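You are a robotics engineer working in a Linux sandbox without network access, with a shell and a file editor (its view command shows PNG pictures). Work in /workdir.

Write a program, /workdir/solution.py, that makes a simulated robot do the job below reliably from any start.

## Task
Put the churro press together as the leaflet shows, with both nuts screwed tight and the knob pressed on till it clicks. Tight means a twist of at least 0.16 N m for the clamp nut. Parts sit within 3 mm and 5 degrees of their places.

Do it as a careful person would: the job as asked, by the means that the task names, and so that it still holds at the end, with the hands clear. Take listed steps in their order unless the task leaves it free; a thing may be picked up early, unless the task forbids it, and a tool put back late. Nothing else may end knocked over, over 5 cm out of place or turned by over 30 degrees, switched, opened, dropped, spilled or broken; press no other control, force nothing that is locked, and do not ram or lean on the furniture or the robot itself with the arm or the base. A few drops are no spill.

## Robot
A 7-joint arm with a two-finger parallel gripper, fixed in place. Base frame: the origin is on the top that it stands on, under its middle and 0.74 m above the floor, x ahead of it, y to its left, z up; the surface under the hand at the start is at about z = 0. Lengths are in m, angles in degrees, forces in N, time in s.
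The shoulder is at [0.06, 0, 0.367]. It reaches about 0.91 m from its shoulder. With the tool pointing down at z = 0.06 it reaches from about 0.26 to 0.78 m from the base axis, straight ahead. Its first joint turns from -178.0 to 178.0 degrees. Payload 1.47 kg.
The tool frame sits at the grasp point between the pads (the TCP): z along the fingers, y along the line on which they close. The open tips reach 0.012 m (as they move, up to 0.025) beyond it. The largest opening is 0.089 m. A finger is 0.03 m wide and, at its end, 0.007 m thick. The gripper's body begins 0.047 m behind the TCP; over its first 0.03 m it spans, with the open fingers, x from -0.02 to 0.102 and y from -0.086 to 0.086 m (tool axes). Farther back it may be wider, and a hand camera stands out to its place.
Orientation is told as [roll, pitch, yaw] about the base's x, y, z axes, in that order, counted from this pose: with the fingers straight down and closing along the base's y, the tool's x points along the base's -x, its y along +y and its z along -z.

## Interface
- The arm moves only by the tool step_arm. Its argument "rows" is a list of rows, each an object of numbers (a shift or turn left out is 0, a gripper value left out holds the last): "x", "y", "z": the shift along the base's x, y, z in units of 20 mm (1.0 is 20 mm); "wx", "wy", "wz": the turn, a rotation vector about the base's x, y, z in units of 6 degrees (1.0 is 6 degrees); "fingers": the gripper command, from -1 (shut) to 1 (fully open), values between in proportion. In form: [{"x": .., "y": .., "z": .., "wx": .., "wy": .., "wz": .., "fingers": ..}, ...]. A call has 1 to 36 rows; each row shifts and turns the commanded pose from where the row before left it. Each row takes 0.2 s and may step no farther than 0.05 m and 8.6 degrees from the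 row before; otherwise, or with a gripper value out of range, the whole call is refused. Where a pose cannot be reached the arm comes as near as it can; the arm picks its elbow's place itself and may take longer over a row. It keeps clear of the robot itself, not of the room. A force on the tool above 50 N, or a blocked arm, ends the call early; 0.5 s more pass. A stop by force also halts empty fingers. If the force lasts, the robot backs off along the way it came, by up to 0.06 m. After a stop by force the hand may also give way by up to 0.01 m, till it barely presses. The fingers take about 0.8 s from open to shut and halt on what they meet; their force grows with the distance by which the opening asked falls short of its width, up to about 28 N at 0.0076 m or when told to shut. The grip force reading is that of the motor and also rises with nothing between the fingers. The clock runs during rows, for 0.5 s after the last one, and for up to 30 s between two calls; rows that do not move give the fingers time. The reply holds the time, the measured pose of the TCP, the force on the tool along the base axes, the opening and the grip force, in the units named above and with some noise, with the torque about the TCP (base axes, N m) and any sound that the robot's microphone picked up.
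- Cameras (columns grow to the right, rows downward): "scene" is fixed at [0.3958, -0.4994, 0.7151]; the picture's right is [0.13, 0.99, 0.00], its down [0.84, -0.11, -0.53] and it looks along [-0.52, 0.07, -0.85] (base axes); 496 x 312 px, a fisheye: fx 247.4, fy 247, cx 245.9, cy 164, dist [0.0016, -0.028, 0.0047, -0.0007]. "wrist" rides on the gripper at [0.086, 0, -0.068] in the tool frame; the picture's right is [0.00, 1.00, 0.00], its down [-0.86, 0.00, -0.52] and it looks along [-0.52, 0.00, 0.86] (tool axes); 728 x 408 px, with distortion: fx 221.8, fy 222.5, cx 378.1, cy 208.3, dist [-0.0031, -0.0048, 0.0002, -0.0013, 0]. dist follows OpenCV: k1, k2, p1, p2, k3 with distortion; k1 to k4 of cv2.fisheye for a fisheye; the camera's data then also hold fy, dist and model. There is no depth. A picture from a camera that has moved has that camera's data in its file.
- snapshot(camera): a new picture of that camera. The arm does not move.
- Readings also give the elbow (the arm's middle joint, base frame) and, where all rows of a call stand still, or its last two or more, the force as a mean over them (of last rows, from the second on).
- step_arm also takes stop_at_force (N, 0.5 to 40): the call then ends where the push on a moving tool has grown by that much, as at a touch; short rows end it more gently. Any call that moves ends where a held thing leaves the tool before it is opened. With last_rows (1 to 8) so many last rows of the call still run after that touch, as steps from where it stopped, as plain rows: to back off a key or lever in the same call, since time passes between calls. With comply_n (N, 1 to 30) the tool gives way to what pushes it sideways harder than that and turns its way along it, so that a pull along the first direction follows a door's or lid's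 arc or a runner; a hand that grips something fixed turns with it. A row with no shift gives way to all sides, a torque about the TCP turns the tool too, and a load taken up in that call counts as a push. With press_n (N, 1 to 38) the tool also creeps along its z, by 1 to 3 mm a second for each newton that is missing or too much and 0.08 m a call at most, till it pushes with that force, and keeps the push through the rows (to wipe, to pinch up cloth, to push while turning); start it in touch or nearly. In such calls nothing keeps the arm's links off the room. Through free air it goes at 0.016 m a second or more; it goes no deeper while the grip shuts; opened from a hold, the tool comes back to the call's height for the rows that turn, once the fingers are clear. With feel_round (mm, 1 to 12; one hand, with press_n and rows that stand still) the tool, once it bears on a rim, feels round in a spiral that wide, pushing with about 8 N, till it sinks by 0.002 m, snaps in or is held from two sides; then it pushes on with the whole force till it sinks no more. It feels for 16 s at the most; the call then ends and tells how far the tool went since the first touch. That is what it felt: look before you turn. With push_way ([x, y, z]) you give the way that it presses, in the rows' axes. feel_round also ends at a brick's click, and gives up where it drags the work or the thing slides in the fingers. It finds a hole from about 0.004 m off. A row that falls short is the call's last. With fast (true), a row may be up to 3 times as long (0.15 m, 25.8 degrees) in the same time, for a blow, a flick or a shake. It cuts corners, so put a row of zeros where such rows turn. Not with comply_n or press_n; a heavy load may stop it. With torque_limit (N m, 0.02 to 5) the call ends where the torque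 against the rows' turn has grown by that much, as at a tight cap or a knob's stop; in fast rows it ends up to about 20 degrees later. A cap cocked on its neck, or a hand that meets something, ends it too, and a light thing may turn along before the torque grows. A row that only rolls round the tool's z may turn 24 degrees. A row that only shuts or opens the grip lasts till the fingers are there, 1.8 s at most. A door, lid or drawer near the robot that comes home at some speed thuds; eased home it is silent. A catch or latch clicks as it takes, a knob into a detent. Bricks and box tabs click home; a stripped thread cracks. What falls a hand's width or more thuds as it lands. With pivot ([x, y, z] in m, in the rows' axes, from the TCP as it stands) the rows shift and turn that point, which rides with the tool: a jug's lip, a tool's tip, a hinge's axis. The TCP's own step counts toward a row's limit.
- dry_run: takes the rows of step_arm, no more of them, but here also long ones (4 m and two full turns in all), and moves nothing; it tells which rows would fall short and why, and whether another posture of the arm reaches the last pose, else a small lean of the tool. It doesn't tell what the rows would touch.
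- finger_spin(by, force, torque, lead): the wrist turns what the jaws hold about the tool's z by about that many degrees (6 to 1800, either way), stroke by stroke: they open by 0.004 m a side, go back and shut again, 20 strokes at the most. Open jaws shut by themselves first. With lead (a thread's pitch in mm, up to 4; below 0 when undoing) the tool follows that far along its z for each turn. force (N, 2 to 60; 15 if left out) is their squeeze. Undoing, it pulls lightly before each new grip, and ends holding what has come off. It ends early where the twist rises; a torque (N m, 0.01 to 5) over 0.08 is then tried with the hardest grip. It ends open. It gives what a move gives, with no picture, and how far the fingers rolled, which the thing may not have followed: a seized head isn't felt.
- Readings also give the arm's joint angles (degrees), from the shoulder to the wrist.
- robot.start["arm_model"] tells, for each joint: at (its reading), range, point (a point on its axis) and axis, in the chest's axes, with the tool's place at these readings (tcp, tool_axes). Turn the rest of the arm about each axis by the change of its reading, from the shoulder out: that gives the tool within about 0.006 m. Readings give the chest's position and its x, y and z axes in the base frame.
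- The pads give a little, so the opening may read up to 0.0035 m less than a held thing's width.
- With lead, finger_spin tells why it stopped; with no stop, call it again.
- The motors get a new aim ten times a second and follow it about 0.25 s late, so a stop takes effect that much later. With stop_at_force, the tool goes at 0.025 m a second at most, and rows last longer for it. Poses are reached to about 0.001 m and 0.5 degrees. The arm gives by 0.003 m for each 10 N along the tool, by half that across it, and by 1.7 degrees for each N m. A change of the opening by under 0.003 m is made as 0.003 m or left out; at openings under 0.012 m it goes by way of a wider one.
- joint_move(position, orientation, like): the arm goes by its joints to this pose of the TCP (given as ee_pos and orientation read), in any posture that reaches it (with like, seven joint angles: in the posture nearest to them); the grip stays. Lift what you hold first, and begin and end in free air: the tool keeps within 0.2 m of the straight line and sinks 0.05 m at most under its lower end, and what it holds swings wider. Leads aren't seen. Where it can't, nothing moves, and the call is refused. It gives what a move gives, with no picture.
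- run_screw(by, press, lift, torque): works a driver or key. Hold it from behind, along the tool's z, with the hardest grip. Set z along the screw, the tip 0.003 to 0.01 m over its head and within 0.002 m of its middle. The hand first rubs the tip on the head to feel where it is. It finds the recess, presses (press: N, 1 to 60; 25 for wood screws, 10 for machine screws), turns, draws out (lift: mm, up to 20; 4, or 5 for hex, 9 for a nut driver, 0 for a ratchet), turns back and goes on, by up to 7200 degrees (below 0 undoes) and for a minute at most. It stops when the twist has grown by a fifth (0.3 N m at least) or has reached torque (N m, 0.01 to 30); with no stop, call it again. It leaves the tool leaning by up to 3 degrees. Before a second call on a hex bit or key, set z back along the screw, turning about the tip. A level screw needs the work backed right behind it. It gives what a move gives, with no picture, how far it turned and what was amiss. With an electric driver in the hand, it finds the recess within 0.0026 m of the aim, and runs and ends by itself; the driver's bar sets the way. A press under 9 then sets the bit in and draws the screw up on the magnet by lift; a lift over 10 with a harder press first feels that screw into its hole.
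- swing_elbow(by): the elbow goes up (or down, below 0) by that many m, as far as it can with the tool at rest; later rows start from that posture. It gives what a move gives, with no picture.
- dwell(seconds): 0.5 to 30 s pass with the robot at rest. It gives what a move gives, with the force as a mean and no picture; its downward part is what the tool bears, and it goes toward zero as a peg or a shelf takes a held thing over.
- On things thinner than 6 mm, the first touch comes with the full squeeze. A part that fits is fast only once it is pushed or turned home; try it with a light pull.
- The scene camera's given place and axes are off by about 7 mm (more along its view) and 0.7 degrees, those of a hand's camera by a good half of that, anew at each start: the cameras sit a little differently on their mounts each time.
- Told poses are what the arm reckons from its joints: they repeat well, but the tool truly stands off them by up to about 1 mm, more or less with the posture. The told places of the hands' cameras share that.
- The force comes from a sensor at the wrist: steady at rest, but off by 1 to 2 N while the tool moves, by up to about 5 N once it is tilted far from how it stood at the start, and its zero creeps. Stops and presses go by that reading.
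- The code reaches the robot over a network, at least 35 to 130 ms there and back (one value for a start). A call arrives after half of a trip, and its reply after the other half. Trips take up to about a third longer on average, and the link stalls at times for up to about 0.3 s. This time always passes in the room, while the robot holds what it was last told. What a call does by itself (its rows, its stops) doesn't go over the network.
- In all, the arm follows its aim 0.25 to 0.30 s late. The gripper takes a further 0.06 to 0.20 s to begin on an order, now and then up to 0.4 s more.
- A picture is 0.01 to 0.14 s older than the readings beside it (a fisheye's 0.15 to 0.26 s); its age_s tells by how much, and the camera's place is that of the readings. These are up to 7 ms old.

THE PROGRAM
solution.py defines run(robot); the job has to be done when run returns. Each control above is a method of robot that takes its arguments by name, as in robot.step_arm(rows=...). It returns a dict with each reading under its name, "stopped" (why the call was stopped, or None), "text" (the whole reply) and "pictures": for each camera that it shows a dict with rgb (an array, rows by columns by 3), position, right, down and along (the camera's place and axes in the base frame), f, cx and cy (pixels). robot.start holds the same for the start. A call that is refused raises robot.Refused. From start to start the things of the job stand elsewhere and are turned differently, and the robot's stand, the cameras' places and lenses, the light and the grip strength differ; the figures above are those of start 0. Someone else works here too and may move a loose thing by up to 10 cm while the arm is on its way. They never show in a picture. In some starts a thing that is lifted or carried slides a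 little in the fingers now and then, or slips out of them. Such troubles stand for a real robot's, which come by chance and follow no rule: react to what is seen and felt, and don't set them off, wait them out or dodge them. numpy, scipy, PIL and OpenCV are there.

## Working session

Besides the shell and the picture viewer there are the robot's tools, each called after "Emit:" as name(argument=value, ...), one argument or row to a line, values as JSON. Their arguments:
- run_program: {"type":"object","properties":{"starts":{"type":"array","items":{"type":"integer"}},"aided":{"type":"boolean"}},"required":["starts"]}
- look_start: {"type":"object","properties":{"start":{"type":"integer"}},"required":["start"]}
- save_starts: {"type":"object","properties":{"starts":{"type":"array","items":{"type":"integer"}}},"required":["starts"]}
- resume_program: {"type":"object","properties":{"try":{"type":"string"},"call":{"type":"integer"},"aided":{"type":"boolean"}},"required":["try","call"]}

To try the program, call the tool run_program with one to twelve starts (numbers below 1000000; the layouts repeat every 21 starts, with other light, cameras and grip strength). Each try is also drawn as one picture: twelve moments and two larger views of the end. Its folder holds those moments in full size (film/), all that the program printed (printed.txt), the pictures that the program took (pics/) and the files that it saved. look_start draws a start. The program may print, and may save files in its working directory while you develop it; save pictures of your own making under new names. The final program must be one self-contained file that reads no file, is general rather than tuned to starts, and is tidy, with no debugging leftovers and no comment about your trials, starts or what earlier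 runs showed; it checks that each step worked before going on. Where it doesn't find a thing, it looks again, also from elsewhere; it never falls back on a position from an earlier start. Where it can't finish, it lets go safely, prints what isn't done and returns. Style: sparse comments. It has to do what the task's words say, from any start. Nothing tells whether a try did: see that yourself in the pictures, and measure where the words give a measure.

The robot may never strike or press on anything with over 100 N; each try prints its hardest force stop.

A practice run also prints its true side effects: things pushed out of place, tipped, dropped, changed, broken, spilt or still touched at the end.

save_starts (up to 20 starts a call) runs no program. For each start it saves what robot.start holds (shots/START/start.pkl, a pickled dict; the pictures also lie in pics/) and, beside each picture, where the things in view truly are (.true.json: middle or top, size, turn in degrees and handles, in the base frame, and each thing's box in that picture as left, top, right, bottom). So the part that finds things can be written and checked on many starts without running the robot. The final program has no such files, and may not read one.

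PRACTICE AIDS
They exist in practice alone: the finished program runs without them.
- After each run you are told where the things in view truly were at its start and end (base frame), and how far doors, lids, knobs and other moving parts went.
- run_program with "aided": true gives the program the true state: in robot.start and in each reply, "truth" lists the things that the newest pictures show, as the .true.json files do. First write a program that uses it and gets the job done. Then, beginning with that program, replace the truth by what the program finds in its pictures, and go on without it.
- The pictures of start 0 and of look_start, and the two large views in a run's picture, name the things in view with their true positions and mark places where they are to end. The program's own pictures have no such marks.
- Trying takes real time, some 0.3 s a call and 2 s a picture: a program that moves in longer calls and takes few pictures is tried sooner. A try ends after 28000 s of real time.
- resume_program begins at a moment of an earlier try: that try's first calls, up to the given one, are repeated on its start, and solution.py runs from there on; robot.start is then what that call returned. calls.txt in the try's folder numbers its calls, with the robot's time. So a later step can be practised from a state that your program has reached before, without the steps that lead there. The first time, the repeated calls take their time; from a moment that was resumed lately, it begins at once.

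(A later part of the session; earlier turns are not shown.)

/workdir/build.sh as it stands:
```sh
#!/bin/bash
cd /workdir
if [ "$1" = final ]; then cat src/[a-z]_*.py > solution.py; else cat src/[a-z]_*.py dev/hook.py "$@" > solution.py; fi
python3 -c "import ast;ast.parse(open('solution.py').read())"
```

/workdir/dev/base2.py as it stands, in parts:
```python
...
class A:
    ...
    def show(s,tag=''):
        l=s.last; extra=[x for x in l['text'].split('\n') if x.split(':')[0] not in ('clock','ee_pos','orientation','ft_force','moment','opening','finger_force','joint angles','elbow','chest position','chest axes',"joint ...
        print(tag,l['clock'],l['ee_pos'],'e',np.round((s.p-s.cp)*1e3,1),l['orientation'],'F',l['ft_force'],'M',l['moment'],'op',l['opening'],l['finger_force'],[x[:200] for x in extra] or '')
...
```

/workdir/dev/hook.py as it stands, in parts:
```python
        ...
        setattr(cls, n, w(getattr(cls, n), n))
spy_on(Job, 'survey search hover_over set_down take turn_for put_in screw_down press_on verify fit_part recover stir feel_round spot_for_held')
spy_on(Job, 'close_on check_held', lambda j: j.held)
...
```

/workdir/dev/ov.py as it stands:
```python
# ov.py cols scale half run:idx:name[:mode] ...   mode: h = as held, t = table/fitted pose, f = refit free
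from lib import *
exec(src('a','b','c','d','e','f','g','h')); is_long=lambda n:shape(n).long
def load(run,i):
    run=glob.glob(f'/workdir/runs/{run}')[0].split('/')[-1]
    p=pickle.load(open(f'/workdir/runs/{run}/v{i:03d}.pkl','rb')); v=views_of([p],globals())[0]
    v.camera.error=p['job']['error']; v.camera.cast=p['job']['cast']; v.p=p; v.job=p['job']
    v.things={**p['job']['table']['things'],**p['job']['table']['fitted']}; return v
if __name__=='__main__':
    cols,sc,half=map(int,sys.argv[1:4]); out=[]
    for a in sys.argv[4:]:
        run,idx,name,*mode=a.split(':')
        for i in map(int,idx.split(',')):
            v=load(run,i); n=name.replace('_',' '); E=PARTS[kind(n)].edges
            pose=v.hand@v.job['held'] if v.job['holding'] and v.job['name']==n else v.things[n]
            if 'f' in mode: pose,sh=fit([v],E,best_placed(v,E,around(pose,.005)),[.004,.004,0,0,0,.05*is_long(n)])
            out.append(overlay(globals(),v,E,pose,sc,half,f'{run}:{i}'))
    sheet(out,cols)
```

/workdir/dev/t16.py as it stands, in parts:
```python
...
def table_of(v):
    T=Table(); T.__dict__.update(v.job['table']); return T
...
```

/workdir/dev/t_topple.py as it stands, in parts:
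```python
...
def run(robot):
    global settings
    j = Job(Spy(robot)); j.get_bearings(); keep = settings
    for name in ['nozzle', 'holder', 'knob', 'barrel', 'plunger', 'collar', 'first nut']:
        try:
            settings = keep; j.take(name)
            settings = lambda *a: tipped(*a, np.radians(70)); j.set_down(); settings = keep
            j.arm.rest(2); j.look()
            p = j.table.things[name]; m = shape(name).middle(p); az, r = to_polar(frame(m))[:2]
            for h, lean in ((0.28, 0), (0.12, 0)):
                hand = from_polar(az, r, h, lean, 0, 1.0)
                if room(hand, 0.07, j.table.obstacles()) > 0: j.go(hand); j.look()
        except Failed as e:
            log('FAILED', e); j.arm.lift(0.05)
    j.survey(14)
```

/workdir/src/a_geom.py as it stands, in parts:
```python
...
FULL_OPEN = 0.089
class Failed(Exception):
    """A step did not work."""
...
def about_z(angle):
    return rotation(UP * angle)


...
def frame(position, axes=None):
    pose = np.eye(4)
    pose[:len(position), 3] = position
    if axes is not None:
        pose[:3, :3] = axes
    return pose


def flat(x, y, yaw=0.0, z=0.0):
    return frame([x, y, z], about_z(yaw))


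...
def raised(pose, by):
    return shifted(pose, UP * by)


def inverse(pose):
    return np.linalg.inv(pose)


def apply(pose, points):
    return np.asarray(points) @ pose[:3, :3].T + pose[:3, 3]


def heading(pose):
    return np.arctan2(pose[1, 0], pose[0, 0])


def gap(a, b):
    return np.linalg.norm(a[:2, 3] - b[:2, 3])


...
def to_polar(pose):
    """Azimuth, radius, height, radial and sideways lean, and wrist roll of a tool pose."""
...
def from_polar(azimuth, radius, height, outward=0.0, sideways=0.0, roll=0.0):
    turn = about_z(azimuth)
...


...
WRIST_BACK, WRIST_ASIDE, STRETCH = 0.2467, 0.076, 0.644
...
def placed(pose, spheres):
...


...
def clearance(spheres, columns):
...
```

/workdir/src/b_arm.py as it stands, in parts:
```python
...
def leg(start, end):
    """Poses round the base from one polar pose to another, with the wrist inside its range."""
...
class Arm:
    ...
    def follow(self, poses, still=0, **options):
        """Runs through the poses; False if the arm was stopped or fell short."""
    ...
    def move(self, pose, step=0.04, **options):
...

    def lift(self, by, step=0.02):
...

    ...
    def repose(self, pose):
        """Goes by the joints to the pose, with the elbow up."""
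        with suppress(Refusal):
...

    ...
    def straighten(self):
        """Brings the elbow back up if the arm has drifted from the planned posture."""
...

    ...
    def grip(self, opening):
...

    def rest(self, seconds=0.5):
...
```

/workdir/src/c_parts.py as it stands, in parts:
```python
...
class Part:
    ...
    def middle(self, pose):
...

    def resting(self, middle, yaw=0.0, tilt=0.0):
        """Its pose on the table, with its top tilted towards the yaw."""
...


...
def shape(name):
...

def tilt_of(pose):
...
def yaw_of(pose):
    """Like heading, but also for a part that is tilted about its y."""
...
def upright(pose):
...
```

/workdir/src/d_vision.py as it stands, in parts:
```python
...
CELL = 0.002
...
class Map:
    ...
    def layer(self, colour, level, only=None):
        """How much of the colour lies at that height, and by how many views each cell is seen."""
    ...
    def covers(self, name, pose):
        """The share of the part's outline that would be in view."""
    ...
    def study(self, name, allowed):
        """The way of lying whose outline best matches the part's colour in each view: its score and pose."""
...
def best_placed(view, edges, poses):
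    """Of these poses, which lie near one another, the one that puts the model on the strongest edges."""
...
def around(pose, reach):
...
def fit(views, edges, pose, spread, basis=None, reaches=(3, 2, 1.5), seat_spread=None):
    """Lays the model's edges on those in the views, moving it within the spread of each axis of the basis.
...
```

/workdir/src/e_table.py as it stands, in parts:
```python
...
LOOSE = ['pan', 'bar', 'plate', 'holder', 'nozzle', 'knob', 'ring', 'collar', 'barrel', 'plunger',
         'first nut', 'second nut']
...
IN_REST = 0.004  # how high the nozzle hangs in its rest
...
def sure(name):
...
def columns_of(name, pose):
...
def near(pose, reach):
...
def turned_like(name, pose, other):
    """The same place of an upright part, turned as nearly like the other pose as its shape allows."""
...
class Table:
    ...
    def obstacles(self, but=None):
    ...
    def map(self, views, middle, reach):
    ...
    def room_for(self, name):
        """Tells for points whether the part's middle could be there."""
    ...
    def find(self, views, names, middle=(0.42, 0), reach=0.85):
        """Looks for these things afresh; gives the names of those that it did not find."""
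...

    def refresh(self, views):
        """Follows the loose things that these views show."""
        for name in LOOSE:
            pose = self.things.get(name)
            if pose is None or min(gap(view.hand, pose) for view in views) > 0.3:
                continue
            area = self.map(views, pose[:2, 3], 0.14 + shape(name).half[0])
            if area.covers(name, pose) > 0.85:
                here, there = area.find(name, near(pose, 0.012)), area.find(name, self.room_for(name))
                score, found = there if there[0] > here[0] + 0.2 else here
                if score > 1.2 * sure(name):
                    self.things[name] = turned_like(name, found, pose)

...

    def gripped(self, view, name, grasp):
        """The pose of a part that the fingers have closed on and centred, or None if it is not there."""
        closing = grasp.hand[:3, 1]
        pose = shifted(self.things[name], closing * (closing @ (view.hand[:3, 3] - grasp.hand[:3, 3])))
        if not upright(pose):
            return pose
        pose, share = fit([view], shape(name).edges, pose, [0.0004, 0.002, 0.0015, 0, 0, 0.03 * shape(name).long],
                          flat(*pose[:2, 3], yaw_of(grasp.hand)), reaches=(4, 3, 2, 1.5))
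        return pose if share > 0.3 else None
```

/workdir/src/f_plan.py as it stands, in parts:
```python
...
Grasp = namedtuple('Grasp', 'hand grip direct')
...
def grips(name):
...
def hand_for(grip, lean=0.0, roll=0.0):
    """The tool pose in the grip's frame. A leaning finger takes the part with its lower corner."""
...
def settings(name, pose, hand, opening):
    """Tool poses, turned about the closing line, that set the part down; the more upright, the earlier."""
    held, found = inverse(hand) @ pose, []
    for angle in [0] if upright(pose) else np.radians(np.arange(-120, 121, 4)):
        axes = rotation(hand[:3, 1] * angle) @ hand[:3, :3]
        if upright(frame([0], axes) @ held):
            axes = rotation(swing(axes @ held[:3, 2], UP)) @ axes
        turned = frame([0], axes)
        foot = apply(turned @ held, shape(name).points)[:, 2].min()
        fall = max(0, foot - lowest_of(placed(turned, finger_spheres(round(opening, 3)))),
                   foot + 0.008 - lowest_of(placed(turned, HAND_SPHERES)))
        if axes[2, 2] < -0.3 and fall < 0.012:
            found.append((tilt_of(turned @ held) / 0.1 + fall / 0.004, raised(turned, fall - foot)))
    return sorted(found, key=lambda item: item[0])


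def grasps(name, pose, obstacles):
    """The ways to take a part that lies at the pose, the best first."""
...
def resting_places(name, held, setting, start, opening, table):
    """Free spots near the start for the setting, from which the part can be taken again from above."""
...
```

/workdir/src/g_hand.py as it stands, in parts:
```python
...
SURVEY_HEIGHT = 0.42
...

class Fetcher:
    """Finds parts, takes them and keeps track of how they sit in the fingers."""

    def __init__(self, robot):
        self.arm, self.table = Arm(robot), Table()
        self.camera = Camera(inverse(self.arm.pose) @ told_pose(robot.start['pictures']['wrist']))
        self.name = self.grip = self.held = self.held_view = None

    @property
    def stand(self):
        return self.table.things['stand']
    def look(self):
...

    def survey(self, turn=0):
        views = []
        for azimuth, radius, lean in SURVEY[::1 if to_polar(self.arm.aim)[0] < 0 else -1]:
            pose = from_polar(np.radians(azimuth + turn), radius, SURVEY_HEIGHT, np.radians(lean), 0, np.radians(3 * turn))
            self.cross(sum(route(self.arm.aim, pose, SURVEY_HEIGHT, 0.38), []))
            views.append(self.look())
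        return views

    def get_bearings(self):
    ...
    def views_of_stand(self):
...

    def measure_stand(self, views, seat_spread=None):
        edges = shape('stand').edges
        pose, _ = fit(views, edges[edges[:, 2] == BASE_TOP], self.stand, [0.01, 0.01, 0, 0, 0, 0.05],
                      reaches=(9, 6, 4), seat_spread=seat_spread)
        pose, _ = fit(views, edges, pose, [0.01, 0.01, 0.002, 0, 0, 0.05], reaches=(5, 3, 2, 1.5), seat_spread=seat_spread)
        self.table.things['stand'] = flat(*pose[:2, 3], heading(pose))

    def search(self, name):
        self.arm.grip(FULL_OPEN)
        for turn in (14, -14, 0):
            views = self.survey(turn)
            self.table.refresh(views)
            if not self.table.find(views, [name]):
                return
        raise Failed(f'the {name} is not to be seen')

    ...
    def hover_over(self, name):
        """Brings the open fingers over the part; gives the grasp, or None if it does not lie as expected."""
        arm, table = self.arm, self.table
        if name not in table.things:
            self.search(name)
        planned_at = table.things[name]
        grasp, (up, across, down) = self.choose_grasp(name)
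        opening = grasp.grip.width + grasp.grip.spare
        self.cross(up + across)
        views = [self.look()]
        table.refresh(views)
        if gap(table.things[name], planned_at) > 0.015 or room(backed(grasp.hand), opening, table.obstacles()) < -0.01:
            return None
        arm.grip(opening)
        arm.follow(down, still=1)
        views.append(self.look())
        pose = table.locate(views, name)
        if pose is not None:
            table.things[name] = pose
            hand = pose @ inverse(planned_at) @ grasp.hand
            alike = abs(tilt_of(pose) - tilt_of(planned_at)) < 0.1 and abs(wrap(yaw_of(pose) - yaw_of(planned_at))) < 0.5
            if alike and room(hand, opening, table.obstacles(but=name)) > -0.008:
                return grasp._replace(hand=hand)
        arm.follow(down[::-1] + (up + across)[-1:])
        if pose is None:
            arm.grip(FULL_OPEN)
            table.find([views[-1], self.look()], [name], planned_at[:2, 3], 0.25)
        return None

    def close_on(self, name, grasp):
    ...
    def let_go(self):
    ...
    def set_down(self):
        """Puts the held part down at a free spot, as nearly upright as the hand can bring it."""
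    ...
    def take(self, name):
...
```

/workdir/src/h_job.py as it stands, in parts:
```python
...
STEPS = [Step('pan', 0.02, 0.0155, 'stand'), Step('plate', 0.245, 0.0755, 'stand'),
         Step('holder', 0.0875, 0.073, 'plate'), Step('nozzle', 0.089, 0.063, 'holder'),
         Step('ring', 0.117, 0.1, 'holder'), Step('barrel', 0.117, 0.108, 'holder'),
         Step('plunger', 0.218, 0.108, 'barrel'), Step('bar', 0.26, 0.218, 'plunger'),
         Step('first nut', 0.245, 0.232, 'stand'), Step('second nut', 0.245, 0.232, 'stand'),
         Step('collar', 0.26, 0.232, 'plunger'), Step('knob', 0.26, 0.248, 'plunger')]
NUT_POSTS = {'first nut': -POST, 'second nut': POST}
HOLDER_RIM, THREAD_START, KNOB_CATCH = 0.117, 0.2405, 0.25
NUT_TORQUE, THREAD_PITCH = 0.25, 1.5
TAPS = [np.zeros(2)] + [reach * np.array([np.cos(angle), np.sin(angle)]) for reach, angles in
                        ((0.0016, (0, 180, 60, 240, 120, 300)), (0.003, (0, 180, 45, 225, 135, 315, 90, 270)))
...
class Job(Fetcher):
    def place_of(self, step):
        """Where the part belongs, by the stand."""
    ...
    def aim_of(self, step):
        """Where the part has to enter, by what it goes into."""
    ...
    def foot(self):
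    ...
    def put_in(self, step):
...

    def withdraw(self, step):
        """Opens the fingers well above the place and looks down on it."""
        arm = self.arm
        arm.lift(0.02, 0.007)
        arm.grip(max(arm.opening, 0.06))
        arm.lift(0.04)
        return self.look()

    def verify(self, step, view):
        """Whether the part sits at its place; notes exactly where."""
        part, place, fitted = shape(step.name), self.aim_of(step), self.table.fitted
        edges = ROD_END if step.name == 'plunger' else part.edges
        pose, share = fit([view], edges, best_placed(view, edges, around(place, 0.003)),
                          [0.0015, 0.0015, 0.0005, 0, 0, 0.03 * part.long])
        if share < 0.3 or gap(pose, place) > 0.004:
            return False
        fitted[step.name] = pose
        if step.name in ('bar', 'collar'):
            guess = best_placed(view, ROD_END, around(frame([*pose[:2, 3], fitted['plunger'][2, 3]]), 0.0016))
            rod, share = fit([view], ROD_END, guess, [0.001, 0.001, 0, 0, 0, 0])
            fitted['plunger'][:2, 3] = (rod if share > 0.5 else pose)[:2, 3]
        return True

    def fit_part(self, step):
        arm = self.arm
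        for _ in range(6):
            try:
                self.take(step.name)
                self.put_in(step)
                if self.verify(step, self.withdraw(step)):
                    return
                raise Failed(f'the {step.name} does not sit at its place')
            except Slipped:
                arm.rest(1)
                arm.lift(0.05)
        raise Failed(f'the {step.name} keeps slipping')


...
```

```bash
cd /workdir; python3 - <<'E'
def sub(f,a,b,c=1):
    s=open(f).read(); assert a in s,(f,a); open(f,'w').write(s.replace(a,b,c))
s=open('src/e_table.py').read()
a=s.index('    def refresh('); b=s.index('    def gripped(')
s=s[:a]+'''    def toppled(self, views, name, spot):
        """How well the part matches at the spot, and its pose if it lies toppled there."""
        part, allowed = shape(name), self.room_for(name)
        close = near(frame(spot), 0.03 + part.height / 2)
        score, pose = self.map(views, spot, 0.045 + part.height).study(name, lambda at: close(at) & allowed(at))
        return score, None if upright(pose) or score < 0.52 else pose

    def find_again(self, views, name, middle=(0.42, 0), reach=0.85):
        """Looks for a part that has moved and may have toppled; True if it is found."""
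        self.find(views, [name], middle, reach)
        if len(shape(name).tilts) > 1:
            area, results = self.map(views, middle, reach), []
            patches = area.layer(shape(name).flank, 0.015)[0] * self.room_for(name)(area.grid)
            patches = cv2.GaussianBlur(patches, (0, 0), 0.6 * shape(name).half[0] / CELL)
            while len(results) < 5 and patches.max() > 0.3:
                spot = area.grid[np.unravel_index(patches.argmax(), patches.shape)]
                patches[near(frame(spot), 0.06)(area.grid)] = 0
                results.append(self.toppled(views, name, spot))
            pose = max(results, key=lambda result: result[0], default=(0, None))[1]
            if pose is not None:
                self.things[name] = pose
        return name in self.things

    def refresh(self, views):
        """Follows the upright loose things that these views show."""
        for name in LOOSE:
            pose = self.things.get(name)
            if pose is None or not upright(pose) or min(gap(view.hand, pose) for view in views) > 0.3:
                continue
            area = self.map(views, pose[:2, 3], 0.14 + shape(name).half[0])
            if area.covers(name, pose) > 0.85:
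                here, there = area.find(name, near(pose, 0.012)), area.find(name, self.room_for(name))
                score, found = there if there[0] > here[0] + 0.2 else here
                if score > 1.2 * sure(name):
                    self.things[name] = turned_like(name, found, pose)

    def locate_upright(self, view, name):
        part, pose = shape(name), self.things[name]
        pose = pose if upright(pose) else frame(part.middle(pose)[:2])
        score, found = self.map([view], pose[:2, 3], 0.04 + part.half[0]).find(name, near(pose, 0.02))
        if score < sure(name):
            return None, 0.0
        fits = []
        for guess in (pose, turned_like(name, found, pose)):
            guess = best_placed(view, part.edges, around(guess, 0.008))
            if name == 'nozzle':
                lifted = fit([view], part.edges, guess, [0.005, 0.005, 0.005, 0, 0, 0], reaches=(4, 3, 2))[0]
                guess = flat(*lifted[:2, 3], heading(pose), IN_REST * (lifted[2, 3] > IN_REST / 2))
            fits.append(fit([view], part.edges, guess, [0.005, 0.005, 0, 0, 0, 0.06 * part.long], reaches=(4, 3, 2, 1.5)))
        return max(fits, key=lambda result: result[1])

    def locate(self, views, name):
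        """The exact pose of a thing from close by, or None if it is not about where it was."""
        part, before = shape(name), self.things[name]
        pose, share = self.locate_upright(views[-1], name)
        if share < 0.65 and len(part.tilts) > 1:
            lying = self.toppled(views, name, part.middle(before)[:2])[1]
            if lying is not None:
                reversible = len(part.solids) == 1 and lying[:2, 2] @ before[:2, 2] < 0
                yaw = yaw_of(before) if tilt_of(lying) > 3 else yaw_of(lying) + np.pi * reversible
                return part.resting(part.middle(lying), yaw, tilt_of(lying))
        return pose if share > 0.35 else None

'''+s[b:]
open('src/e_table.py','w').write(s)
sub('src/g_hand.py','''            if not self.table.find(views, [name]):
                return
''','''            if self.table.find_again(views, name):
                return
''')
sub('src/g_hand.py','''table.find([views[-1], self.look()], [name], planned_at[:2, 3], 0.25)''','''table.find_again([views[-1], self.look()], name, planned_at[:2, 3], 0.25)''')
E
cat > dev/t18.py <<'E'
from t16 import *
for run,idx,names in [('023_start26',range(65,72),['barrel','plunger','knob','holder','collar']),('023_start22',range(69,76),['plunger','nozzle']),('022_start29',(34,35),['nozzle']),('022_start21',range(7),['barrel','plunger','knob','holder','collar','nozzle','first nut'])]:
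    V=[load(run,i) for i in idx]; T=table_of(load(run,max(idx[-1],12)))
    V[0].camera.error=load(run,max(idx[-1],12)).camera.error; V[0].camera.cast=load(run,max(idx[-1],12)).camera.cast
    for v in V: v.camera=V[0].camera
    for name in names:
        t=time.time(); ok=T.find_again(V,name); p=T.things.get(name)
        print(run,name,ok and (shape(name).middle(p),np.degrees([yaw_of(p),tilt_of(p)]).round()),'%.1fs'%(time.time()-t))
E
cat > dev/t19.py <<'E'
from t16 import *
# simulate righting offline
v=load('023_start26',12); T=table_of(v)
import itertools
for name,tilt in [('nozzle',180),('nozzle',64),('nozzle',90),('holder',180),('holder',90),('knob',180),('knob',51),('barrel',90),('plunger',97),('collar',90),('first nut',90)]:
  for yaw in (0,90,180):
    if tilt==180 and yaw: continue
    part=shape(name); T.things[name]=part.resting((0.35,-0.62*0-0.42),np.radians(yaw),np.radians(tilt)); keep=dict(T.things); T.things={k:p for k,p in T.things.items() if k in(name,'stand','leaflet')}; line=''; t=time.time()
    for rep in range(4):
        p=T.things[name]
        if upright(p): break
        G=grasps(name,p,T.obstacles(but=name))
        if not G: line+=' nograsp'; break
        g=G[0]; held=inverse(g.hand)@p; op=g.grip.width+g.grip.spare
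        S=settings(name,p,g.hand,g.grip.width); hand=None
        for k,(c,s) in enumerate(S[:9:2]):
            hand=next(resting_places(name,held,s,g.hand,op,T),None)
            if hand is not None: break
        sl=lambda h: np.degrees(np.arctan2(h[2,0],-h[2,2]))
        if hand is None: line+=' lean %.0f nospot %s'%(sl(g.hand),[round(sl(s)) for c,s in S[:9:2]]); break
        q=hand@held; line+=' | lean %.0f->%.0f (k%d) tilt %.0f fall %.1f'%(sl(g.hand),sl(hand),k,np.degrees(tilt_of(q)),1e3*apply(q,part.points)[:,2].min())
        tl=min(part.tilts,key=lambda t:abs(t-tilt_of(q))); T.things[name]=part.resting(part.middle(q),np.arctan2(q[1,2],q[0,2]),tl)
    print(name,tilt,yaw,line,'%.1fs'%(time.time()-t)); T.things=keep; del T.things[name]
E
cd dev; python3 t18.py; python3 t19.py
```

```text
023_start26 barrel (array([ 0.439 , -0.449 ,  0.0255]), array([150.,  90.])) 6.0s
023_start26 plunger (array([ 0.459, -0.299,  0.014]), array([-140.,   97.])) 7.9s
023_start26 knob (array([ 0.495 , -0.407 ,  0.0192]), array([-170.,   51.])) 2.8s
023_start26 holder False 1.6s
023_start26 collar (array([0.341 , 0.223 , 0.0139]), array([-75.,  90.])) 2.2s
023_start22 plunger (array([ 0.52 , -0.218,  0.076]), array([-0.,  0.])) 7.4s
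023_start22 nozzle (array([0.582 , 0.008 , 0.0179]), array([-90.,  64.])) 2.8s
022_start29 nozzle (array([ 0.406 , -0.346 ,  0.0185]), array([ -0., 180.])) 2.1s
022_start21 barrel (array([ 0.   , -0.452,  0.055]), array([-0.,  0.])) 4.5s
022_start21 plunger (array([ 0.606, -0.526,  0.076]), array([-0.,  0.])) 6.9s
022_start21 knob (array([ 0.435 , -0.707 ,  0.0192]), array([85., 51.])) 2.7s
022_start21 holder (array([ 0.314, -0.004,  0.022]), array([-0.,  0.])) 3.4s
022_start21 collar (array([ 0.212, -0.632,  0.006]), array([-0.,  0.])) 2.2s
022_start21 nozzle (array([ 0.394 , -0.058 ,  0.0185]), array([-0.,  0.])) 3.6s
022_start21 first nut (array([ 0.182 , -0.694 ,  0.0154]), array([-60.,  90.])) 2.5s
nozzle 180 0  | lean -30->66 (k0) tilt 84 fall 0.7 | lean -20->60 (k2) tilt 10 fall 0.0 5.3s
nozzle 64 0  | lean 0->64 (k0) tilt 0 fall -0.0 0.0s
nozzle 64 90  | lean 0->64 (k0) tilt 0 fall -0.0 0.1s
nozzle 64 180  | lean 0->64 (k0) tilt 0 fall -0.0 0.0s
nozzle 90 0  | lean -20->60 (k2) tilt 10 fall 0.0 4.3s
nozzle 90 90  | lean -10->62 (k1) tilt 18 fall -0.0 2.2s
nozzle 90 180  | lean -20->60 (k2) tilt 10 fall -0.0 4.2s
holder 180 0  | lean -30->62 (k1) tilt 88 fall 0.0 | lean -30->60 (k0) tilt 0 fall -0.0 3.0s
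holder 90 0  | lean -30->60 (k0) tilt 0 fall -0.0 0.1s
holder 90 90  | lean -10->62 (k1) tilt 18 fall 0.0 2.1s
holder 90 180  | lean -20->60 (k2) tilt 10 fall -0.0 4.1s
knob 180 0  | lean -30->66 (k0) tilt 84 fall 0.6 | lean -20->60 (k0) tilt 10 fall -0.0 1.1s
knob 51 0  | lean 0->51 (k0) tilt 0 fall -0.0 0.0s
knob 51 90  | lean 0->51 (k0) tilt 0 fall -0.0 0.0s
knob 51 180  | lean 0->51 (k0) tilt 0 fall -0.0 0.0s
barrel 90 0  | lean -20->70 (k0) tilt 0 fall -0.0 0.1s
barrel 90 90  | lean -10->70 (k0) tilt 10 fall 0.0 0.1s
barrel 90 180  | lean -20->70 (k0) tilt 0 fall -0.0 0.1s
plunger 97 0  | lean -30->67 (k0) tilt 0 fall -0.0 0.1s
plunger 97 90  | lean -10->70 (k0) tilt 17 fall -0.0 0.1s
plunger 97 180  | lean -20->68 (k0) tilt 9 fall -0.0 0.1s
collar 90 0  | lean 0->64 (k0) tilt 26 fall 5.7 0.1s
collar 90 90  | lean 0->64 (k0) tilt 26 fall 5.7 0.1s
collar 90 180  | lean 0->64 (k0) tilt 26 fall 5.7 0.1s
first nut 90 0  | lean 0->64 (k0) tilt 26 fall 3.6 0.1s
first nut 90 90  | lean 0->64 (k0) tilt 26 fall 3.6 0.1s
first nut 90 180  | lean -20->60 (k0) tilt 10 fall 11.7 0.1s
```

```bash
cd /workdir; python3 - <<'E'
def sub(f,a,b,c=1):
    s=open(f).read(); assert a in s,(f,a); open(f,'w').write(s.replace(a,b,c))
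sub('src/e_table.py','''        self.find(views, [name], middle, reach)
        if len(shape(name).tilts) > 1:
''','''        missing = self.find(views, [name], middle, reach)
        if len(shape(name).tilts) > 1 and (missing or shape(name).height > 0.1):
''')
sub('src/f_plan.py','''        if axes[2, 2] < -0.3 and fall < 0.012:
''','''        wrist = fall - foot - WRIST_BACK * axes[2, 2] - WRIST_ASIDE * np.hypot(*axes[:2, 2])
        if wrist > 0.075 and fall < 0.012:
''')
s=open('src/h_job.py').read()
a=s.index('    def fit_part(')
s=s[:a]+'''    def sits(self, step):
        """Looks whether the part sits at its place, if need be from a second side."""
        if self.verify(step, self.withdraw()):
            return True
        roll = to_polar(self.arm.aim)[5]
        self.arm.move(raised(self.arm.aim, 0.02) @ flat(0, 0, np.sign(roll) * 0.7))
        return self.verify(step, self.look())

    def is_over(self, step):
        pose = self.arm.pose @ self.held
        return gap(pose, self.place_of(step)) < 0.008 and pose[2, 3] > step.seat - 0.01

    def take_again(self, step):
        """Grips a nut or the knob anew if it has stayed on its pin."""
        place = self.aim_of(step) @ flat(0, 0, yaw_of(self.arm.pose @ self.held) - heading(self.stand))
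        place[2, 3] = KNOB_CATCH if step.name == 'knob' else THREAD_START
        self.table.things[step.name] = place
        grip = grips(step.name)[0]
        hand = frame(place[:3, 3], about_z(yaw_of(self.arm.aim) + np.pi)) @ hand_for(grip)
        self.arm.grip(grip.width + grip.spare)
        if not self.close_on(step.name, Grasp(hand, grip, True)):
            del self.table.things[step.name]

    def back_out(self):
        """Draws the held part up from the press and puts it on the table."""
        arm = self.arm
        arm.aim = arm.pose
        if clearance(placed(arm.aim @ self.held, shape(self.name).spheres), columns_of('stand', self.stand)[:1]) < 0.3:
            if gap(arm.aim, self.stand) < 0.1 and not arm.move(raised(arm.aim, 0.275 - self.foot()), 0.005, stop_at_force=10):
                return self.let_go()
        self.set_down()

    def fit_part(self, step):
        arm, setbacks = self.arm, 0
        for _ in range(9):
            try:
                if not arm.holding:
                    self.take(step.name)
                self.put_in(step)
                if self.sits(step):
                    return
            except Slipped:
                if self.after_slip(step):
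                    return
            except Failed:
                setbacks += 1
                if setbacks > 3:
                    raise
                self.start_afresh()
        raise Failed(f'the {step.name} does not stay at its place')
'''
open('/tmp/h_draft.py','w').write(s)
E
./S '02[012]*' 2>/dev/null | grep -E '==|LOST'
```

```text
== 020_start7 3 parts; <run_path>.Failed: there is no room to put the holder in
== 020_start9 7 parts; <run_path>.Failed: the plunger is not seen in the fingers
== 021_start15 12 parts; 
== 021_start9 12 parts; 
== 022_start21 12 parts; 
== 022_start22 0 parts; <run_path>.Failed: the arm did not get where it should
== 022_start23 0 parts; <run_path>.Failed: the arm did not get where it should
== 022_start24 0 parts; <run_path>.Failed: the arm did not get where it should
== 022_start25 12 parts; 
  LOST plate #78 thud [0.4414, 0.0371, 0.3303] [-0
== 022_start26 12 parts; 
== 022_start27 12 parts; 
== 022_start28 10 parts; <run_path>.Failed: there is no room to take the second nut
== 022_start29 4 parts; <run_path>.Failed: the nozzle could not be taken
== 022_start31 12 parts; 
  LOST plunger #218  [0.2105, -0.2115, 0.1962] [0
== 022_start32 8 parts; <run_path>.Failed: the bar does not go in
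  LOST holder #102  [0.2434, 0.6029, 0.1016] [0.
== 022_start33 10 parts; <run_path>.Failed: there is no room to take the second nut
  LOST plate #72 thud [0.4876, 0.385, 0.3297] [-0.
  LOST plate #113  [0.4786, 0.4173, 0.2246] [-0
  LOST bar #356 thud [0.2549, -0.2011, 0.2428] [-
```

```bash
cd /workdir; python3 - <<'E'
def sub(f,a,b,c=1):
    s=open(f).read(); assert a in s,(f,a); open(f,'w').write(s.replace(a,b,c))
s=open('src/h_job.py').read()
a=s.index('    def fit_part(')
s=s[:a]+'''    def sits(self, step):
        """Looks whether the part sits at its place, if need be from a second side."""
        arm = self.arm
        arm.lift(0.02, 0.007)
        arm.grip(max(arm.opening, 0.06))
        arm.lift(0.04)
        if self.verify(step, self.look()):
            return True
        arm.lift(max(0.0, 0.275 - arm.aim[2, 3]))
        arm.move(arm.aim @ flat(0, 0, -np.sign(arm.reading['joint angles'][6]) * 0.8), still=1)
        return self.verify(step, self.look())

    def after_slip(self, step):
        """True if the part has dropped into its place. A nut or the knob that stayed on its pin is gripped anew."""
        arm, grip, last = self.arm, grips(step.name)[0], self.arm.pose @ self.held
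        arm.rest(1)
        if gap(last, self.place_of(step)) > 0.01 or last[2, 3] < step.seat - 0.01:
            arm.lift(0.05)
        elif step.name not in ON_PIN:
            return self.sits(step)
        else:
            place = self.table.things[step.name] = flat(*self.aim_of(step)[:2, 3], heading(arm.aim), ON_PIN[step.name])
            arm.grip(grip.width + grip.spare)
            if not self.close_on(step.name, Grasp(place @ hand_for(grip), grip, True)):
                del self.table.things[step.name]
        return False

    def put_away(self):
        """Draws the held part up from the press and puts it on the table, or else leaves it where it sticks."""
        arm = self.arm
        arm.aim = arm.pose
        if gap(arm.aim, self.stand) > 0.1 or arm.move(raised(arm.aim, 0.272 - self.foot()), 0.005, stop_at_force=10):
            self.set_down()
        else:
            self.let_go()

    def start_afresh(self):
        """Frees the hand and measures the stand anew."""
        if self.arm.holding:
            self.put_away()
        self.rise()
        before, fitted = self.stand, self.table.fitted
        self.measure_stand(self.views_of_stand())
        for name in fitted:
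            fitted[name] = self.stand @ inverse(before) @ fitted[name]

    def fit_part(self, step):
        trouble = None
        for _ in range(8):
            try:
                if isinstance(trouble, Slipped):
                    if self.after_slip(step):
                        return
                elif trouble:
                    self.start_afresh()
                if not self.arm.holding:
                    self.take(step.name)
                self.put_in(step)
                if self.sits(step):
                    return
                trouble = Failed(f'the {step.name} does not sit at its place')
            except Lost:
                raise
            except Failed as failure:
                trouble = failure
        raise trouble

    def leave(self):
        """Ends with the hand empty and clear of the work."""
        with suppress(Failed):
            if self.arm.holding:
                self.put_away()
        with suppress(Failed):
            if self.arm.holding:
                self.arm.move(raised(self.arm.aim, -self.foot()), 0.004, stop_at_force=2.5)
                self.let_go()
        with suppress(Failed):
            self.rise()


def run(robot):
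    job, steps = Job(robot), list(STEPS)
    try:
        job.get_bearings()
        while steps:
            job.fit_part(steps[0])
            del steps[0]
        print('The churro press is put together.')
    except Failed as failure:
        print(f'Stopped: {failure}. Not fitted: {", ".join(step.name for step in steps)}.')
    job.leave()
'''
a=s.index('    def withdraw('); b=s.index('    def verify(')
s=s[:a]+s[b:]
s=s.replace('''HOLDER_RIM, THREAD_START, KNOB_CATCH = 0.117, 0.2405, 0.25
''','''HOLDER_RIM, THREAD_START, KNOB_CATCH = 0.117, 0.2405, 0.25
ON_PIN = {'first nut': THREAD_START, 'second nut': THREAD_START, 'knob': KNOB_CATCH}
''')
open('src/h_job.py','w').write(s)
sub('src/g_hand.py','''        arm = self.arm
        arm.grip(FULL_OPEN)
        arm.lift(max(0.0, SURVEY_HEIGHT - arm.aim[2, 3]), 0.04)
        arm.repose(from_polar(to_polar(arm.aim)[0], 0.35, SURVEY_HEIGHT))
        views = self.survey()''','''        arm = self.arm
        arm.grip(FULL_OPEN)
        arm.lift(max(0.0, SURVEY_HEIGHT - arm.aim[2, 3]), 0.04)
        arm.repose(from_polar(to_polar(arm.aim)[0], 0.35, SURVEY_HEIGHT))
        views = self.survey()''')
sub('src/g_hand.py','''    def survey(self''','''    def rise(self):
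        """Takes the empty hand straight up above the work and opens it."""
        arm = self.arm
        arm.aim = arm.pose
        top = to_polar(raised(arm.aim, max(0.0, 0.36 - arm.aim[2, 3])))
        arm.follow(leg(to_polar(arm.aim), top))
        arm.grip(FULL_OPEN)
        arm.straighten()

    def survey(self''')
sub('src/g_hand.py','''        self.arm.grip(FULL_OPEN)
        for turn in (14, -14, 0):''','''        self.rise()
        for turn in (14, -14, 0):''')
sub('src/g_hand.py',"raise Failed(f'the {name} is not to be seen')","raise Lost(f'the {name} is not to be seen')")
sub('src/g_hand.py','''

class Fetcher:''','''

class Lost(Failed):
    """A part is nowhere to be seen."""


class Fetcher:''')
sub('src/g_hand.py','''    def measure_stand(self, views, seat_spread=None):
        edges = shape('stand').edges
''','''    def measure_stand(self, views, seat_spread=None):
        if not views:
            return
        edges = shape('stand').edges
''')
sub('dev/hook.py',"recover stir","after_slip start_afresh put_away leave")
E
sed -i 's/np.radians(70)/np.radians(62)/' dev/t_topple.py; ./build.sh
```

```text
(no output)
```

Emit:
run_program(
  starts=[29,22,28,32,33,20],
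  aided=true,
)

```text
start 29: the program ran to its end; ended at 984 s after 495 calls; force stops 0; side effects: none; picture: runs/024_start29/film.png
truly, at the start (base frame, m): press stand middle [0.284, -0.351, 0.122], turned -85.0 degrees; drip pan middle [0.285, -0.087, 0.009], turned 98.0 degrees; bridge plate middle [0.123, -0.221, 0.006], turned -89.0 degrees; nozzle holder middle [0.406, 0.045, 0.022], turned 144.0 degrees; star nozzle middle [0.411, -0.26, 0.019], turned -69.0 degrees; seal ring middle [0.425, -0.087, 0.004], turned 131.0 degrees; dough barrel middle [0.43, -0.493, 0.055], turned -163.0 degrees; dough plunger middle [0.422, -0.719, 0.076], turned -128.0 degrees; guide bar middle [0.078, -0.524, 0.007], turned 14.0 degrees; stop collar middle [0.239, -0.614, 0.006], turned -107.0 degrees; clamp nut middle [0.184, -0.011, 0.008], turned -91.0 degrees; clamp nut middle [0.24, -0.528, 0.008], turned -41.0 degrees; palm knob middle [0.326, -0.522, 0.017], turned 167.0 degrees; nozzle rest middle [0.405, -0.16, 0.016], turned 90.0 degrees; churro press leaflet middle [0.592, -0.16, 0.133], turned -90.0 degrees
truly, at the end (base frame, m): press stand middle [0.283, -0.351, 0.122], turned -85.0 degrees; drip pan middle [0.284, -0.351, 0.024], turned 95.0 degrees; bridge plate middle [0.283, -0.352, 0.081], turned -85.0 degrees; nozzle holder middle [0.284, -0.351, 0.095], turned 58.0 degrees; dough barrel middle [0.285, -0.351, 0.163], turned -157.0 degrees; guide bar middle [0.284, -0.351, 0.225], turned 95.0 degrees; stop collar middle [0.285, -0.351, 0.238], turned -89.0 degrees; clamp nut middle [0.277, -0.273, 0.24], turned -169.0 degrees; clamp nut middle [0.29, -0.428, 0.24], turned 48.0 degrees; palm knob middle [0.285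, -0.351, 0.265], turned 171.0 degrees; nozzle rest middle [0.405, -0.16, 0.016], turned 90.0 degrees; churro press leaflet middle [0.592, -0.16, 0.133], turned -90.0 degrees
The churro press is put together.

start 22: the program ran to its end; ended at 1020 s after 811 calls; force stops 0; side effects: none; picture: runs/024_start22/film.png
truly, at the start (base frame, m): press stand middle [0.408, 0.029, 0.122], turned -133.0 degrees; drip pan middle [0.614, 0.191, 0.009], turned -36.0 degrees; bridge plate middle [0.513, 0.293, 0.006], turned -120.0 degrees; nozzle holder middle [0.835, 0.238, 0.022], turned 62.0 degrees; star nozzle middle [0.585, 0.011, 0.019], turned 16.0 degrees; seal ring middle [0.712, 0.222, 0.004], turned 109.0 degrees; dough barrel middle [0.5, -0.144, 0.055], turned -133.0 degrees; dough plunger middle [0.465, -0.248, 0.076], turned 97.0 degrees; guide bar middle [0.181, -0.282, 0.007], turned 111.0 degrees; stop collar middle [0.481, -0.047, 0.006], turned -51.0 degrees; clamp nut middle [0.762, 0.366, 0.008], turned -61.0 degrees; clamp nut middle [0.227, -0.016, 0.008], turned 56.0 degrees; palm knob middle [0.317, -0.184, 0.017], turned -81.0 degrees; nozzle rest middle [0.668, 0.095, 0.016], turned 45.0 degrees; churro press leaflet middle [0.8, -0.037, 0.133], turned -135.0 degrees
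truly, at the end (base frame, m): 
Stopped: the pan could not be taken. Not fitted: pan, plate, holder, nozzle, ring, barrel, plunger, bar, first nut, second nut, collar, knob.

start 28: the program ran to its end; ended at 1003 s after 422 calls; force stops 0; side effects: none; picture: runs/024_start28/film.png
truly, at the start (base frame, m): press stand middle [0.256, 0.1, 0.122], turned 165.0 degrees; drip pan middle [0.219, 0.405, 0.009], turned 129.0 degrees; nozzle holder middle [0.278, 0.521, 0.022], turned -165.0 degrees; star nozzle middle [0.216, 0.281, 0.019], turned -106.0 degrees; seal ring middle [0.357, 0.372, 0.004], turned -164.0 degrees; dough barrel middle [0.444, -0.206, 0.055], turned -102.0 degrees; dough plunger middle [0.354, -0.149, 0.076], turned -14.0 degrees; guide bar middle [0.064, -0.323, 0.007], turned -159.0 degrees; stop collar middle [0.344, -0.062, 0.006], turned -27.0 degrees; clamp nut middle [0.0, -0.174, 0.008], turned 117.0 degrees; palm knob middle [0.321, -0.268, 0.017], turned 124.0 degrees; churro press leaflet middle [0.543, 0.313, 0.133], turned -89.0 degrees; nozzle rest middle [0.355, 0.29, 0.016], turned 90.0 degrees
truly, at the end (base frame, m): press stand middle [0.256, 0.1, 0.122], turned 165.0 degrees; drip pan middle [0.256, 0.1, 0.024], turned -14.0 degrees; bridge plate middle [0.255, 0.1, 0.081], turned 166.0 degrees; nozzle holder middle [0.254, 0.099, 0.095], turned 161.0 degrees; dough barrel middle [0.254, 0.099, 0.163], turned -47.0 degrees; dough plunger middle [0.255, 0.099, 0.184], turned 41.0 degrees; guide bar middle [0.255, 0.1, 0.225], turned -14.0 degrees; stop collar middle [0.344, -0.062, 0.006], turned -27.0 degrees; clamp nut middle [0.181, 0.12, 0.243], turned 60.0 degrees; clamp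 nut middle [0.332, 0.081, 0.24], turned 108.0 degrees; palm knob middle [0.321, -0.268, 0.017], turned 124.0 degrees
Stopped: the second nut is not to be seen. Not fitted: second nut, collar, knob.

start 32: the program ran to its end; ended at 1003 s after 503 calls; force stops 0; side effects: none; picture: runs/024_start32/film.png
truly, at the start (base frame, m): press stand middle [0.289, 0.213, 0.122], turned -81.0 degrees; drip pan middle [0.432, 0.234, 0.009], turned -2.0 degrees; bridge plate middle [0.098, 0.463, 0.006], turned -113.0 degrees; nozzle holder middle [0.306, 0.69, 0.022], turned 26.0 degrees; star nozzle middle [0.323, 0.436, 0.019], turned 97.0 degrees; seal ring middle [0.33, 0.519, 0.004], turned -126.0 degrees; dough barrel middle [0.504, 0.039, 0.055], turned 69.0 degrees; dough plunger middle [0.462, 0.145, 0.076], turned -100.0 degrees; guide bar middle [0.253, -0.129, 0.007], turned 97.0 degrees; stop collar middle [0.458, -0.034, 0.006], turned 13.0 degrees; clamp nut middle [0.446, 0.341, 0.008], turned 76.0 degrees; clamp nut middle [0.378, -0.215, 0.008], turned 120.0 degrees; palm knob middle [0.384, 0.048, 0.017], turned 169.0 degrees; nozzle rest middle [0.405, 0.44, 0.016], turned 90.0 degrees; churro press leaflet middle [0.592, 0.44, 0.133], turned -90.0 degrees
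truly, at the end (base frame, m): press stand middle [0.289, 0.213, 0.122], turned -81.0 degrees; drip pan middle [0.288, 0.214, 0.024], turned -81.0 degrees; bridge plate middle [0.29, 0.212, 0.081], turned -81.0 degrees; nozzle holder middle [0.288, 0.213, 0.095], turned -5.0 degrees; dough barrel middle [0.288, 0.213, 0.163], turned 114.0 degrees; dough plunger middle [0.506, 0.171, 0.014], turned -113.0 degrees; guide bar middle [0.289, 0.214, 0.225], turned -81.0 degrees; clamp nut middle [0.301, 0.136, 0.24], turned -3.0 degrees; clamp nut middle [0.276, 0.29, 0.24], turned -81.0 degrees; palm knob middle [0.291, 0.218, 0.261], turned -162.0 degrees
Stopped: the knob is not to be seen. Not fitted: knob.

start 33: the program ran to its end; ended at 1437 s after 1177 calls; force stops 0; side effects: none; picture: runs/024_start33/film.png
truly, at the start (base frame, m): press stand middle [0.445, 0.091, 0.122], turned -141.0 degrees; drip pan middle [0.662, 0.397, 0.009], turned -11.0 degrees; bridge plate middle [0.498, 0.406, 0.006], turned -135.0 degrees; nozzle holder middle [0.779, 0.306, 0.022], turned -153.0 degrees; star nozzle middle [0.553, 0.243, 0.019], turned 87.0 degrees; seal ring middle [0.738, 0.229, 0.004], turned -55.0 degrees; dough barrel middle [0.386, -0.108, 0.055], turned 1.0 degrees; dough plunger middle [0.237, 0.163, 0.076], turned -179.0 degrees; guide bar middle [0.155, -0.144, 0.007], turned 36.0 degrees; stop collar middle [0.2, -0.233, 0.006], turned 150.0 degrees; clamp nut middle [0.57, 0.051, 0.008], turned -150.0 degrees; clamp nut middle [0.312, -0.058, 0.008], turned 57.0 degrees; palm knob middle [0.491, -0.088, 0.017], turned -41.0 degrees
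truly, at the end (base frame, m): press stand middle [0.445, 0.09, 0.122], turned -141.0 degrees; drip pan middle [0.445, 0.09, 0.024], turned 39.0 degrees; bridge plate middle [0.444, 0.091, 0.081], turned -142.0 degrees; nozzle holder middle [0.444, 0.091, 0.095], turned 129.0 degrees; dough barrel middle [0.444, 0.091, 0.163], turned 29.0 degrees; dough plunger middle [0.444, 0.09, 0.184], turned 149.0 degrees; guide bar middle [0.445, 0.091, 0.225], turned 39.0 degrees; stop collar middle [0.2, -0.233, 0.006], turned 150.0 degrees; clamp nut middle [0.384, 0.042, 0.248], turned -76.0 degrees; clamp nut middle [0.312, -0.058, 0.008], turned 57.0 degrees; palm knob middle [0.491, -0.088, 0.017], turned -41.0 degrees; nozzle rest middle [0.668, 0.166, 0.016], turned 45.0 degrees
Stopped: there is no room to take the first nut. Not fitted: first nut, second nut, collar, knob.

start 20: the program ran to its end; ended at 941 s after 446 calls; force stops 0; side effects: none; picture: runs/024_start20/film.png
truly, at the start (base frame, m): press stand middle [0.289, -0.179, 0.122], turned -86.0 degrees; drip pan middle [0.305, 0.025, 0.009], turned -66.0 degrees; bridge plate middle [0.173, 0.049, 0.006], turned -105.0 degrees; nozzle holder middle [0.171, 0.262, 0.022], turned 21.0 degrees; star nozzle middle [0.322, 0.17, 0.019], turned 127.0 degrees; seal ring middle [0.397, 0.261, 0.004], turned -83.0 degrees; dough barrel middle [0.447, -0.061, 0.055], turned 172.0 degrees; dough plunger middle [0.41, -0.206, 0.076], turned -163.0 degrees; guide bar middle [0.187, -0.518, 0.007], turned -81.0 degrees; stop collar middle [0.264, -0.385, 0.006], turned 46.0 degrees; clamp nut middle [0.409, 0.184, 0.008], turned 167.0 degrees; clamp nut middle [0.127, -0.258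, 0.008], turned -3.0 degrees; palm knob middle [0.04, -0.293, 0.017], turned 15.0 degrees; churro press leaflet middle [0.597, 0.083, 0.133], turned -90.0 degrees; nozzle rest middle [0.405, 0.04, 0.016], turned 90.0 degrees
truly, at the end (base frame, m): press stand middle [0.289, -0.179, 0.122], turned -86.0 degrees; drip pan middle [0.289, -0.179, 0.024], turned -86.0 degrees; bridge plate middle [0.289, -0.179, 0.081], turned -86.0 degrees; nozzle holder middle [0.289, -0.178, 0.095], turned -89.0 degrees; dough barrel middle [0.289, -0.177, 0.163], turned 165.0 degrees; dough plunger middle [0.289, -0.178, 0.184], turned -169.0 degrees; guide bar middle [0.289, -0.179, 0.225], turned -86.0 degrees; stop collar middle [0.289, -0.178, 0.238], turned 70.0 degrees; clamp nut middle [0.284, -0.101, 0.24], turned 173.0 degrees; clamp nut middle [0.294, -0.257, 0.24], turned 100.0 degrees; palm knob middle [0.289, -0.178, 0.265], turned 69.0 degrees; nozzle rest middle [0.405, 0.04, 0.016], turned 90.0 degrees
The churro press is put together.
```

```bash
cd /workdir; ./S '024*'; ./L 024_start22 '> take pan' 26 210
```

```text
== 024_start20 12 parts; The churro press is put together.
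   aside:plate noclose:holder rehover:holder aside:collar
== 024_start22 1 parts; Stopped: the pan could not be taken. Not fitted: pan, plate, holder, nozzle, ring, barrel, plunger, bar, first nut, second nut, collar, knob.
  LOST pan #47 thud [0.4668, 0.0361, 0.3303] [-0
   search:pan aside:pan noclose:pan noclose:pan noclose:pan noclose:pan noclose:pan noclose:pan noclose:pan noclose:pan noclose:pan noclose:pan noclose:pan noclose:pan noclose:pan noclose:pan noclose:pan noclose:pan noclose:pan noclose:pan noclose:pan noclose:pan noclose:pan noclose:pan noclose:pan noclose:pan noclose:pan noclose:pan noclose:pan noclose:pan noclose:pan noclose:pan noclose:pan noclose:pan noclose:pan noclose:pan noclose:pan noclose:pan noclose:pan noclose:pan noclose:pan noclose:pan noclose:pan noclose:pan noclose:pan noclose:pan noclose:pan noclose:pan noclose:pan noclose:pan noclose:pan noclose:pan noclose:pan noclose:pan noclose:pan noclose:pan noclose:pan noclose:pan noclose:pan noclose:pan noclose:pan noclose:pan noclose:pan noclose:pan noclose:pan noclose:pan noclose:pan noclose:pan noclose:pan noclose:pan noclose:pan
== 024_start28 10 parts; Stopped: the second nut is not to be seen. Not fitted: second nut, collar, knob.
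   slid:plate slid:plate aside:firstnut search:secondnut
== 024_start29 12 parts; The churro press is put together.
   aside:plunger aside:firstnut aside:secondnut aside:knob
== 024_start32 12 parts; Stopped: the knob is not to be seen. Not fitted: knob.
  LOST plunger #246 thud [0.2897, 0.2141, 0.4302] [-0
   feel:plate feel:plate feel:plate feel:plate aside:holder feel:firstnut search:knob
== 024_start33 9 parts; Stopped: there is no room to take the first nut. Not fitted: first nut, second nut, collar, knob.
  LOST holder #120 thud [0.5231, 0.3078, 0.329] [0.0
   slid:plate aside:holder search:holder aside:ring aside:bar feel:bar aside:firstnut noclose:firstnut noclose:firstnut noclose:firstnut noclose:firstnut noclose:firstnut noclose:firstnut noclose:firstnut noclose:firstnut noclose:firstnut noclose:firstnut noclose:firstnut noclose:firstnut noclose:firstnut noclose:firstnut noclose:firstnut noclose:firstnut noclose:firstnut noclose:firstnut noclose:firstnut noclose:firstnut noclose:firstnut noclose:firstnut noclose:firstnut noclose:firstnut noclose:firstnut noclose:firstnut noclose:firstnut noclose:firstnut noclose:firstnut noclose:firstnut noclose:firstnut noclose:firstnut noclose:firstnut noclose:firstnut noclose:firstnut noclose:firstnut noclose:firstnut noclose:firstnut noclose:firstnut noclose:firstnut noclose:firstnut noclose:firstnut noclose:firstnut noclose:firstnut noclose:firstnut noclose:firstnut noclose:firstnut noclose:firstnut noclose:firstnut noclose:firstnut noclose:firstnut noclose:firstnut noclose:firstnut noclose:firstnut search:firstnut
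> take pan
> hover_over pan
   #34 step_ 14 t 80.0 [0.5614, 0.132, 0.286] [0.0, 0.0, 173.7] F [-0.3, -0.3, -0.1] M [0.03, -0.05, 0.01] op 0.0888 0.1 
   #35 step_ 5 t 81.6 [0.6004, 0.1702, 0.279] [0.1, -0.2, 144.1] F [-0.2, -0.5, 0.1] M [0.07, -0.04, 0.01] op 0.0888 0.0 
   #36 picture v010
   #37 step_ 1 t 84.2 [0.6002, 0.1701, 0.279] [0.1, -0.2, 144.2] F [-0.2, -0.6, 0.2] M [0.09, -0.04, 0.01] op 0.0211 0.0 
   #38 step_ 6 t 86.4 [0.6002, 0.1702, 0.0908] [-0.1, 0.1, 144.1] F [-0.1, -0.1, -0.1] M [0.01, -0.02, 0.01] op 0.0211 0.1 
   #39 picture v011
> locate (v10 v11) pan
  fit <613.3 191.7 0.0 h143.6 t0.0> inhand <-1.8 -24.9 91.3 h0.5 t179.8> 0.99
  fit <613.3 191.7 0.0 h143.6 t0.0> inhand <-1.8 -24.9 91.3 h0.5 t179.8> 0.99
< locate <613.3 191.7 0.0 h143.6 t0.0>
< hover_over (<597.6 170.4 31.7 h143.6 t180.0> True)
> close_on pan (<597.6 170.4 31.7 h143.6 t180.0> True)
   #40 step_ 1 t 87.6 [0.5971, 0.1707, 0.0756] [-0.1, 0.1, 143.6] F [-0.1, -0.5, -0.2] M [0.08, 0.0, 0.0] op 0.0211 0.0 
   #41 step_ 12 4 t 90.7 [0.5975, 0.1705, 0.0322] [-0.2, 0.1, 143.6] F [-0.2, -0.5, 0.0] M [0.07, -0.04, 0.01] op 0.0211 0.1 
   #42 step_ 1 t 91.9 [0.5974, 0.1705, 0.0321] [-0.2, 0.1, 143.6] F [-0.3, -0.5, 0.0] M [0.07, -0.04, 0.01] op 0.0029 24.8 
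   #43 picture v012
  fit <613.1 191.4 0.6 h143.4 t0.0> inhand <0.4 -26.7 31.9 h0.2 t179.7> 0.97
   #44 step_ 5 t 93.8 [0.597, 0.1706, 0.0766] [0.3, -0.3, 143.6] F [-0.6, -0.3, -0.8] M [0.04, -0.08, 0.01] op 0.0029 24.5 
< close_on True <0.4 -26.7 31.9 h0.2 t179.7>
< take None
> put_in pan
> turn_for pan
< turn_for 3.142
   #46 step_ 14 t 97.5 [0.5267, 0.0849, 0.3306] [0.0, -0.1, -178.3] F [-0.6, -0.5, -0.1] M [0.06, -0.1, 0.01] op 0.0029 24.9 
```

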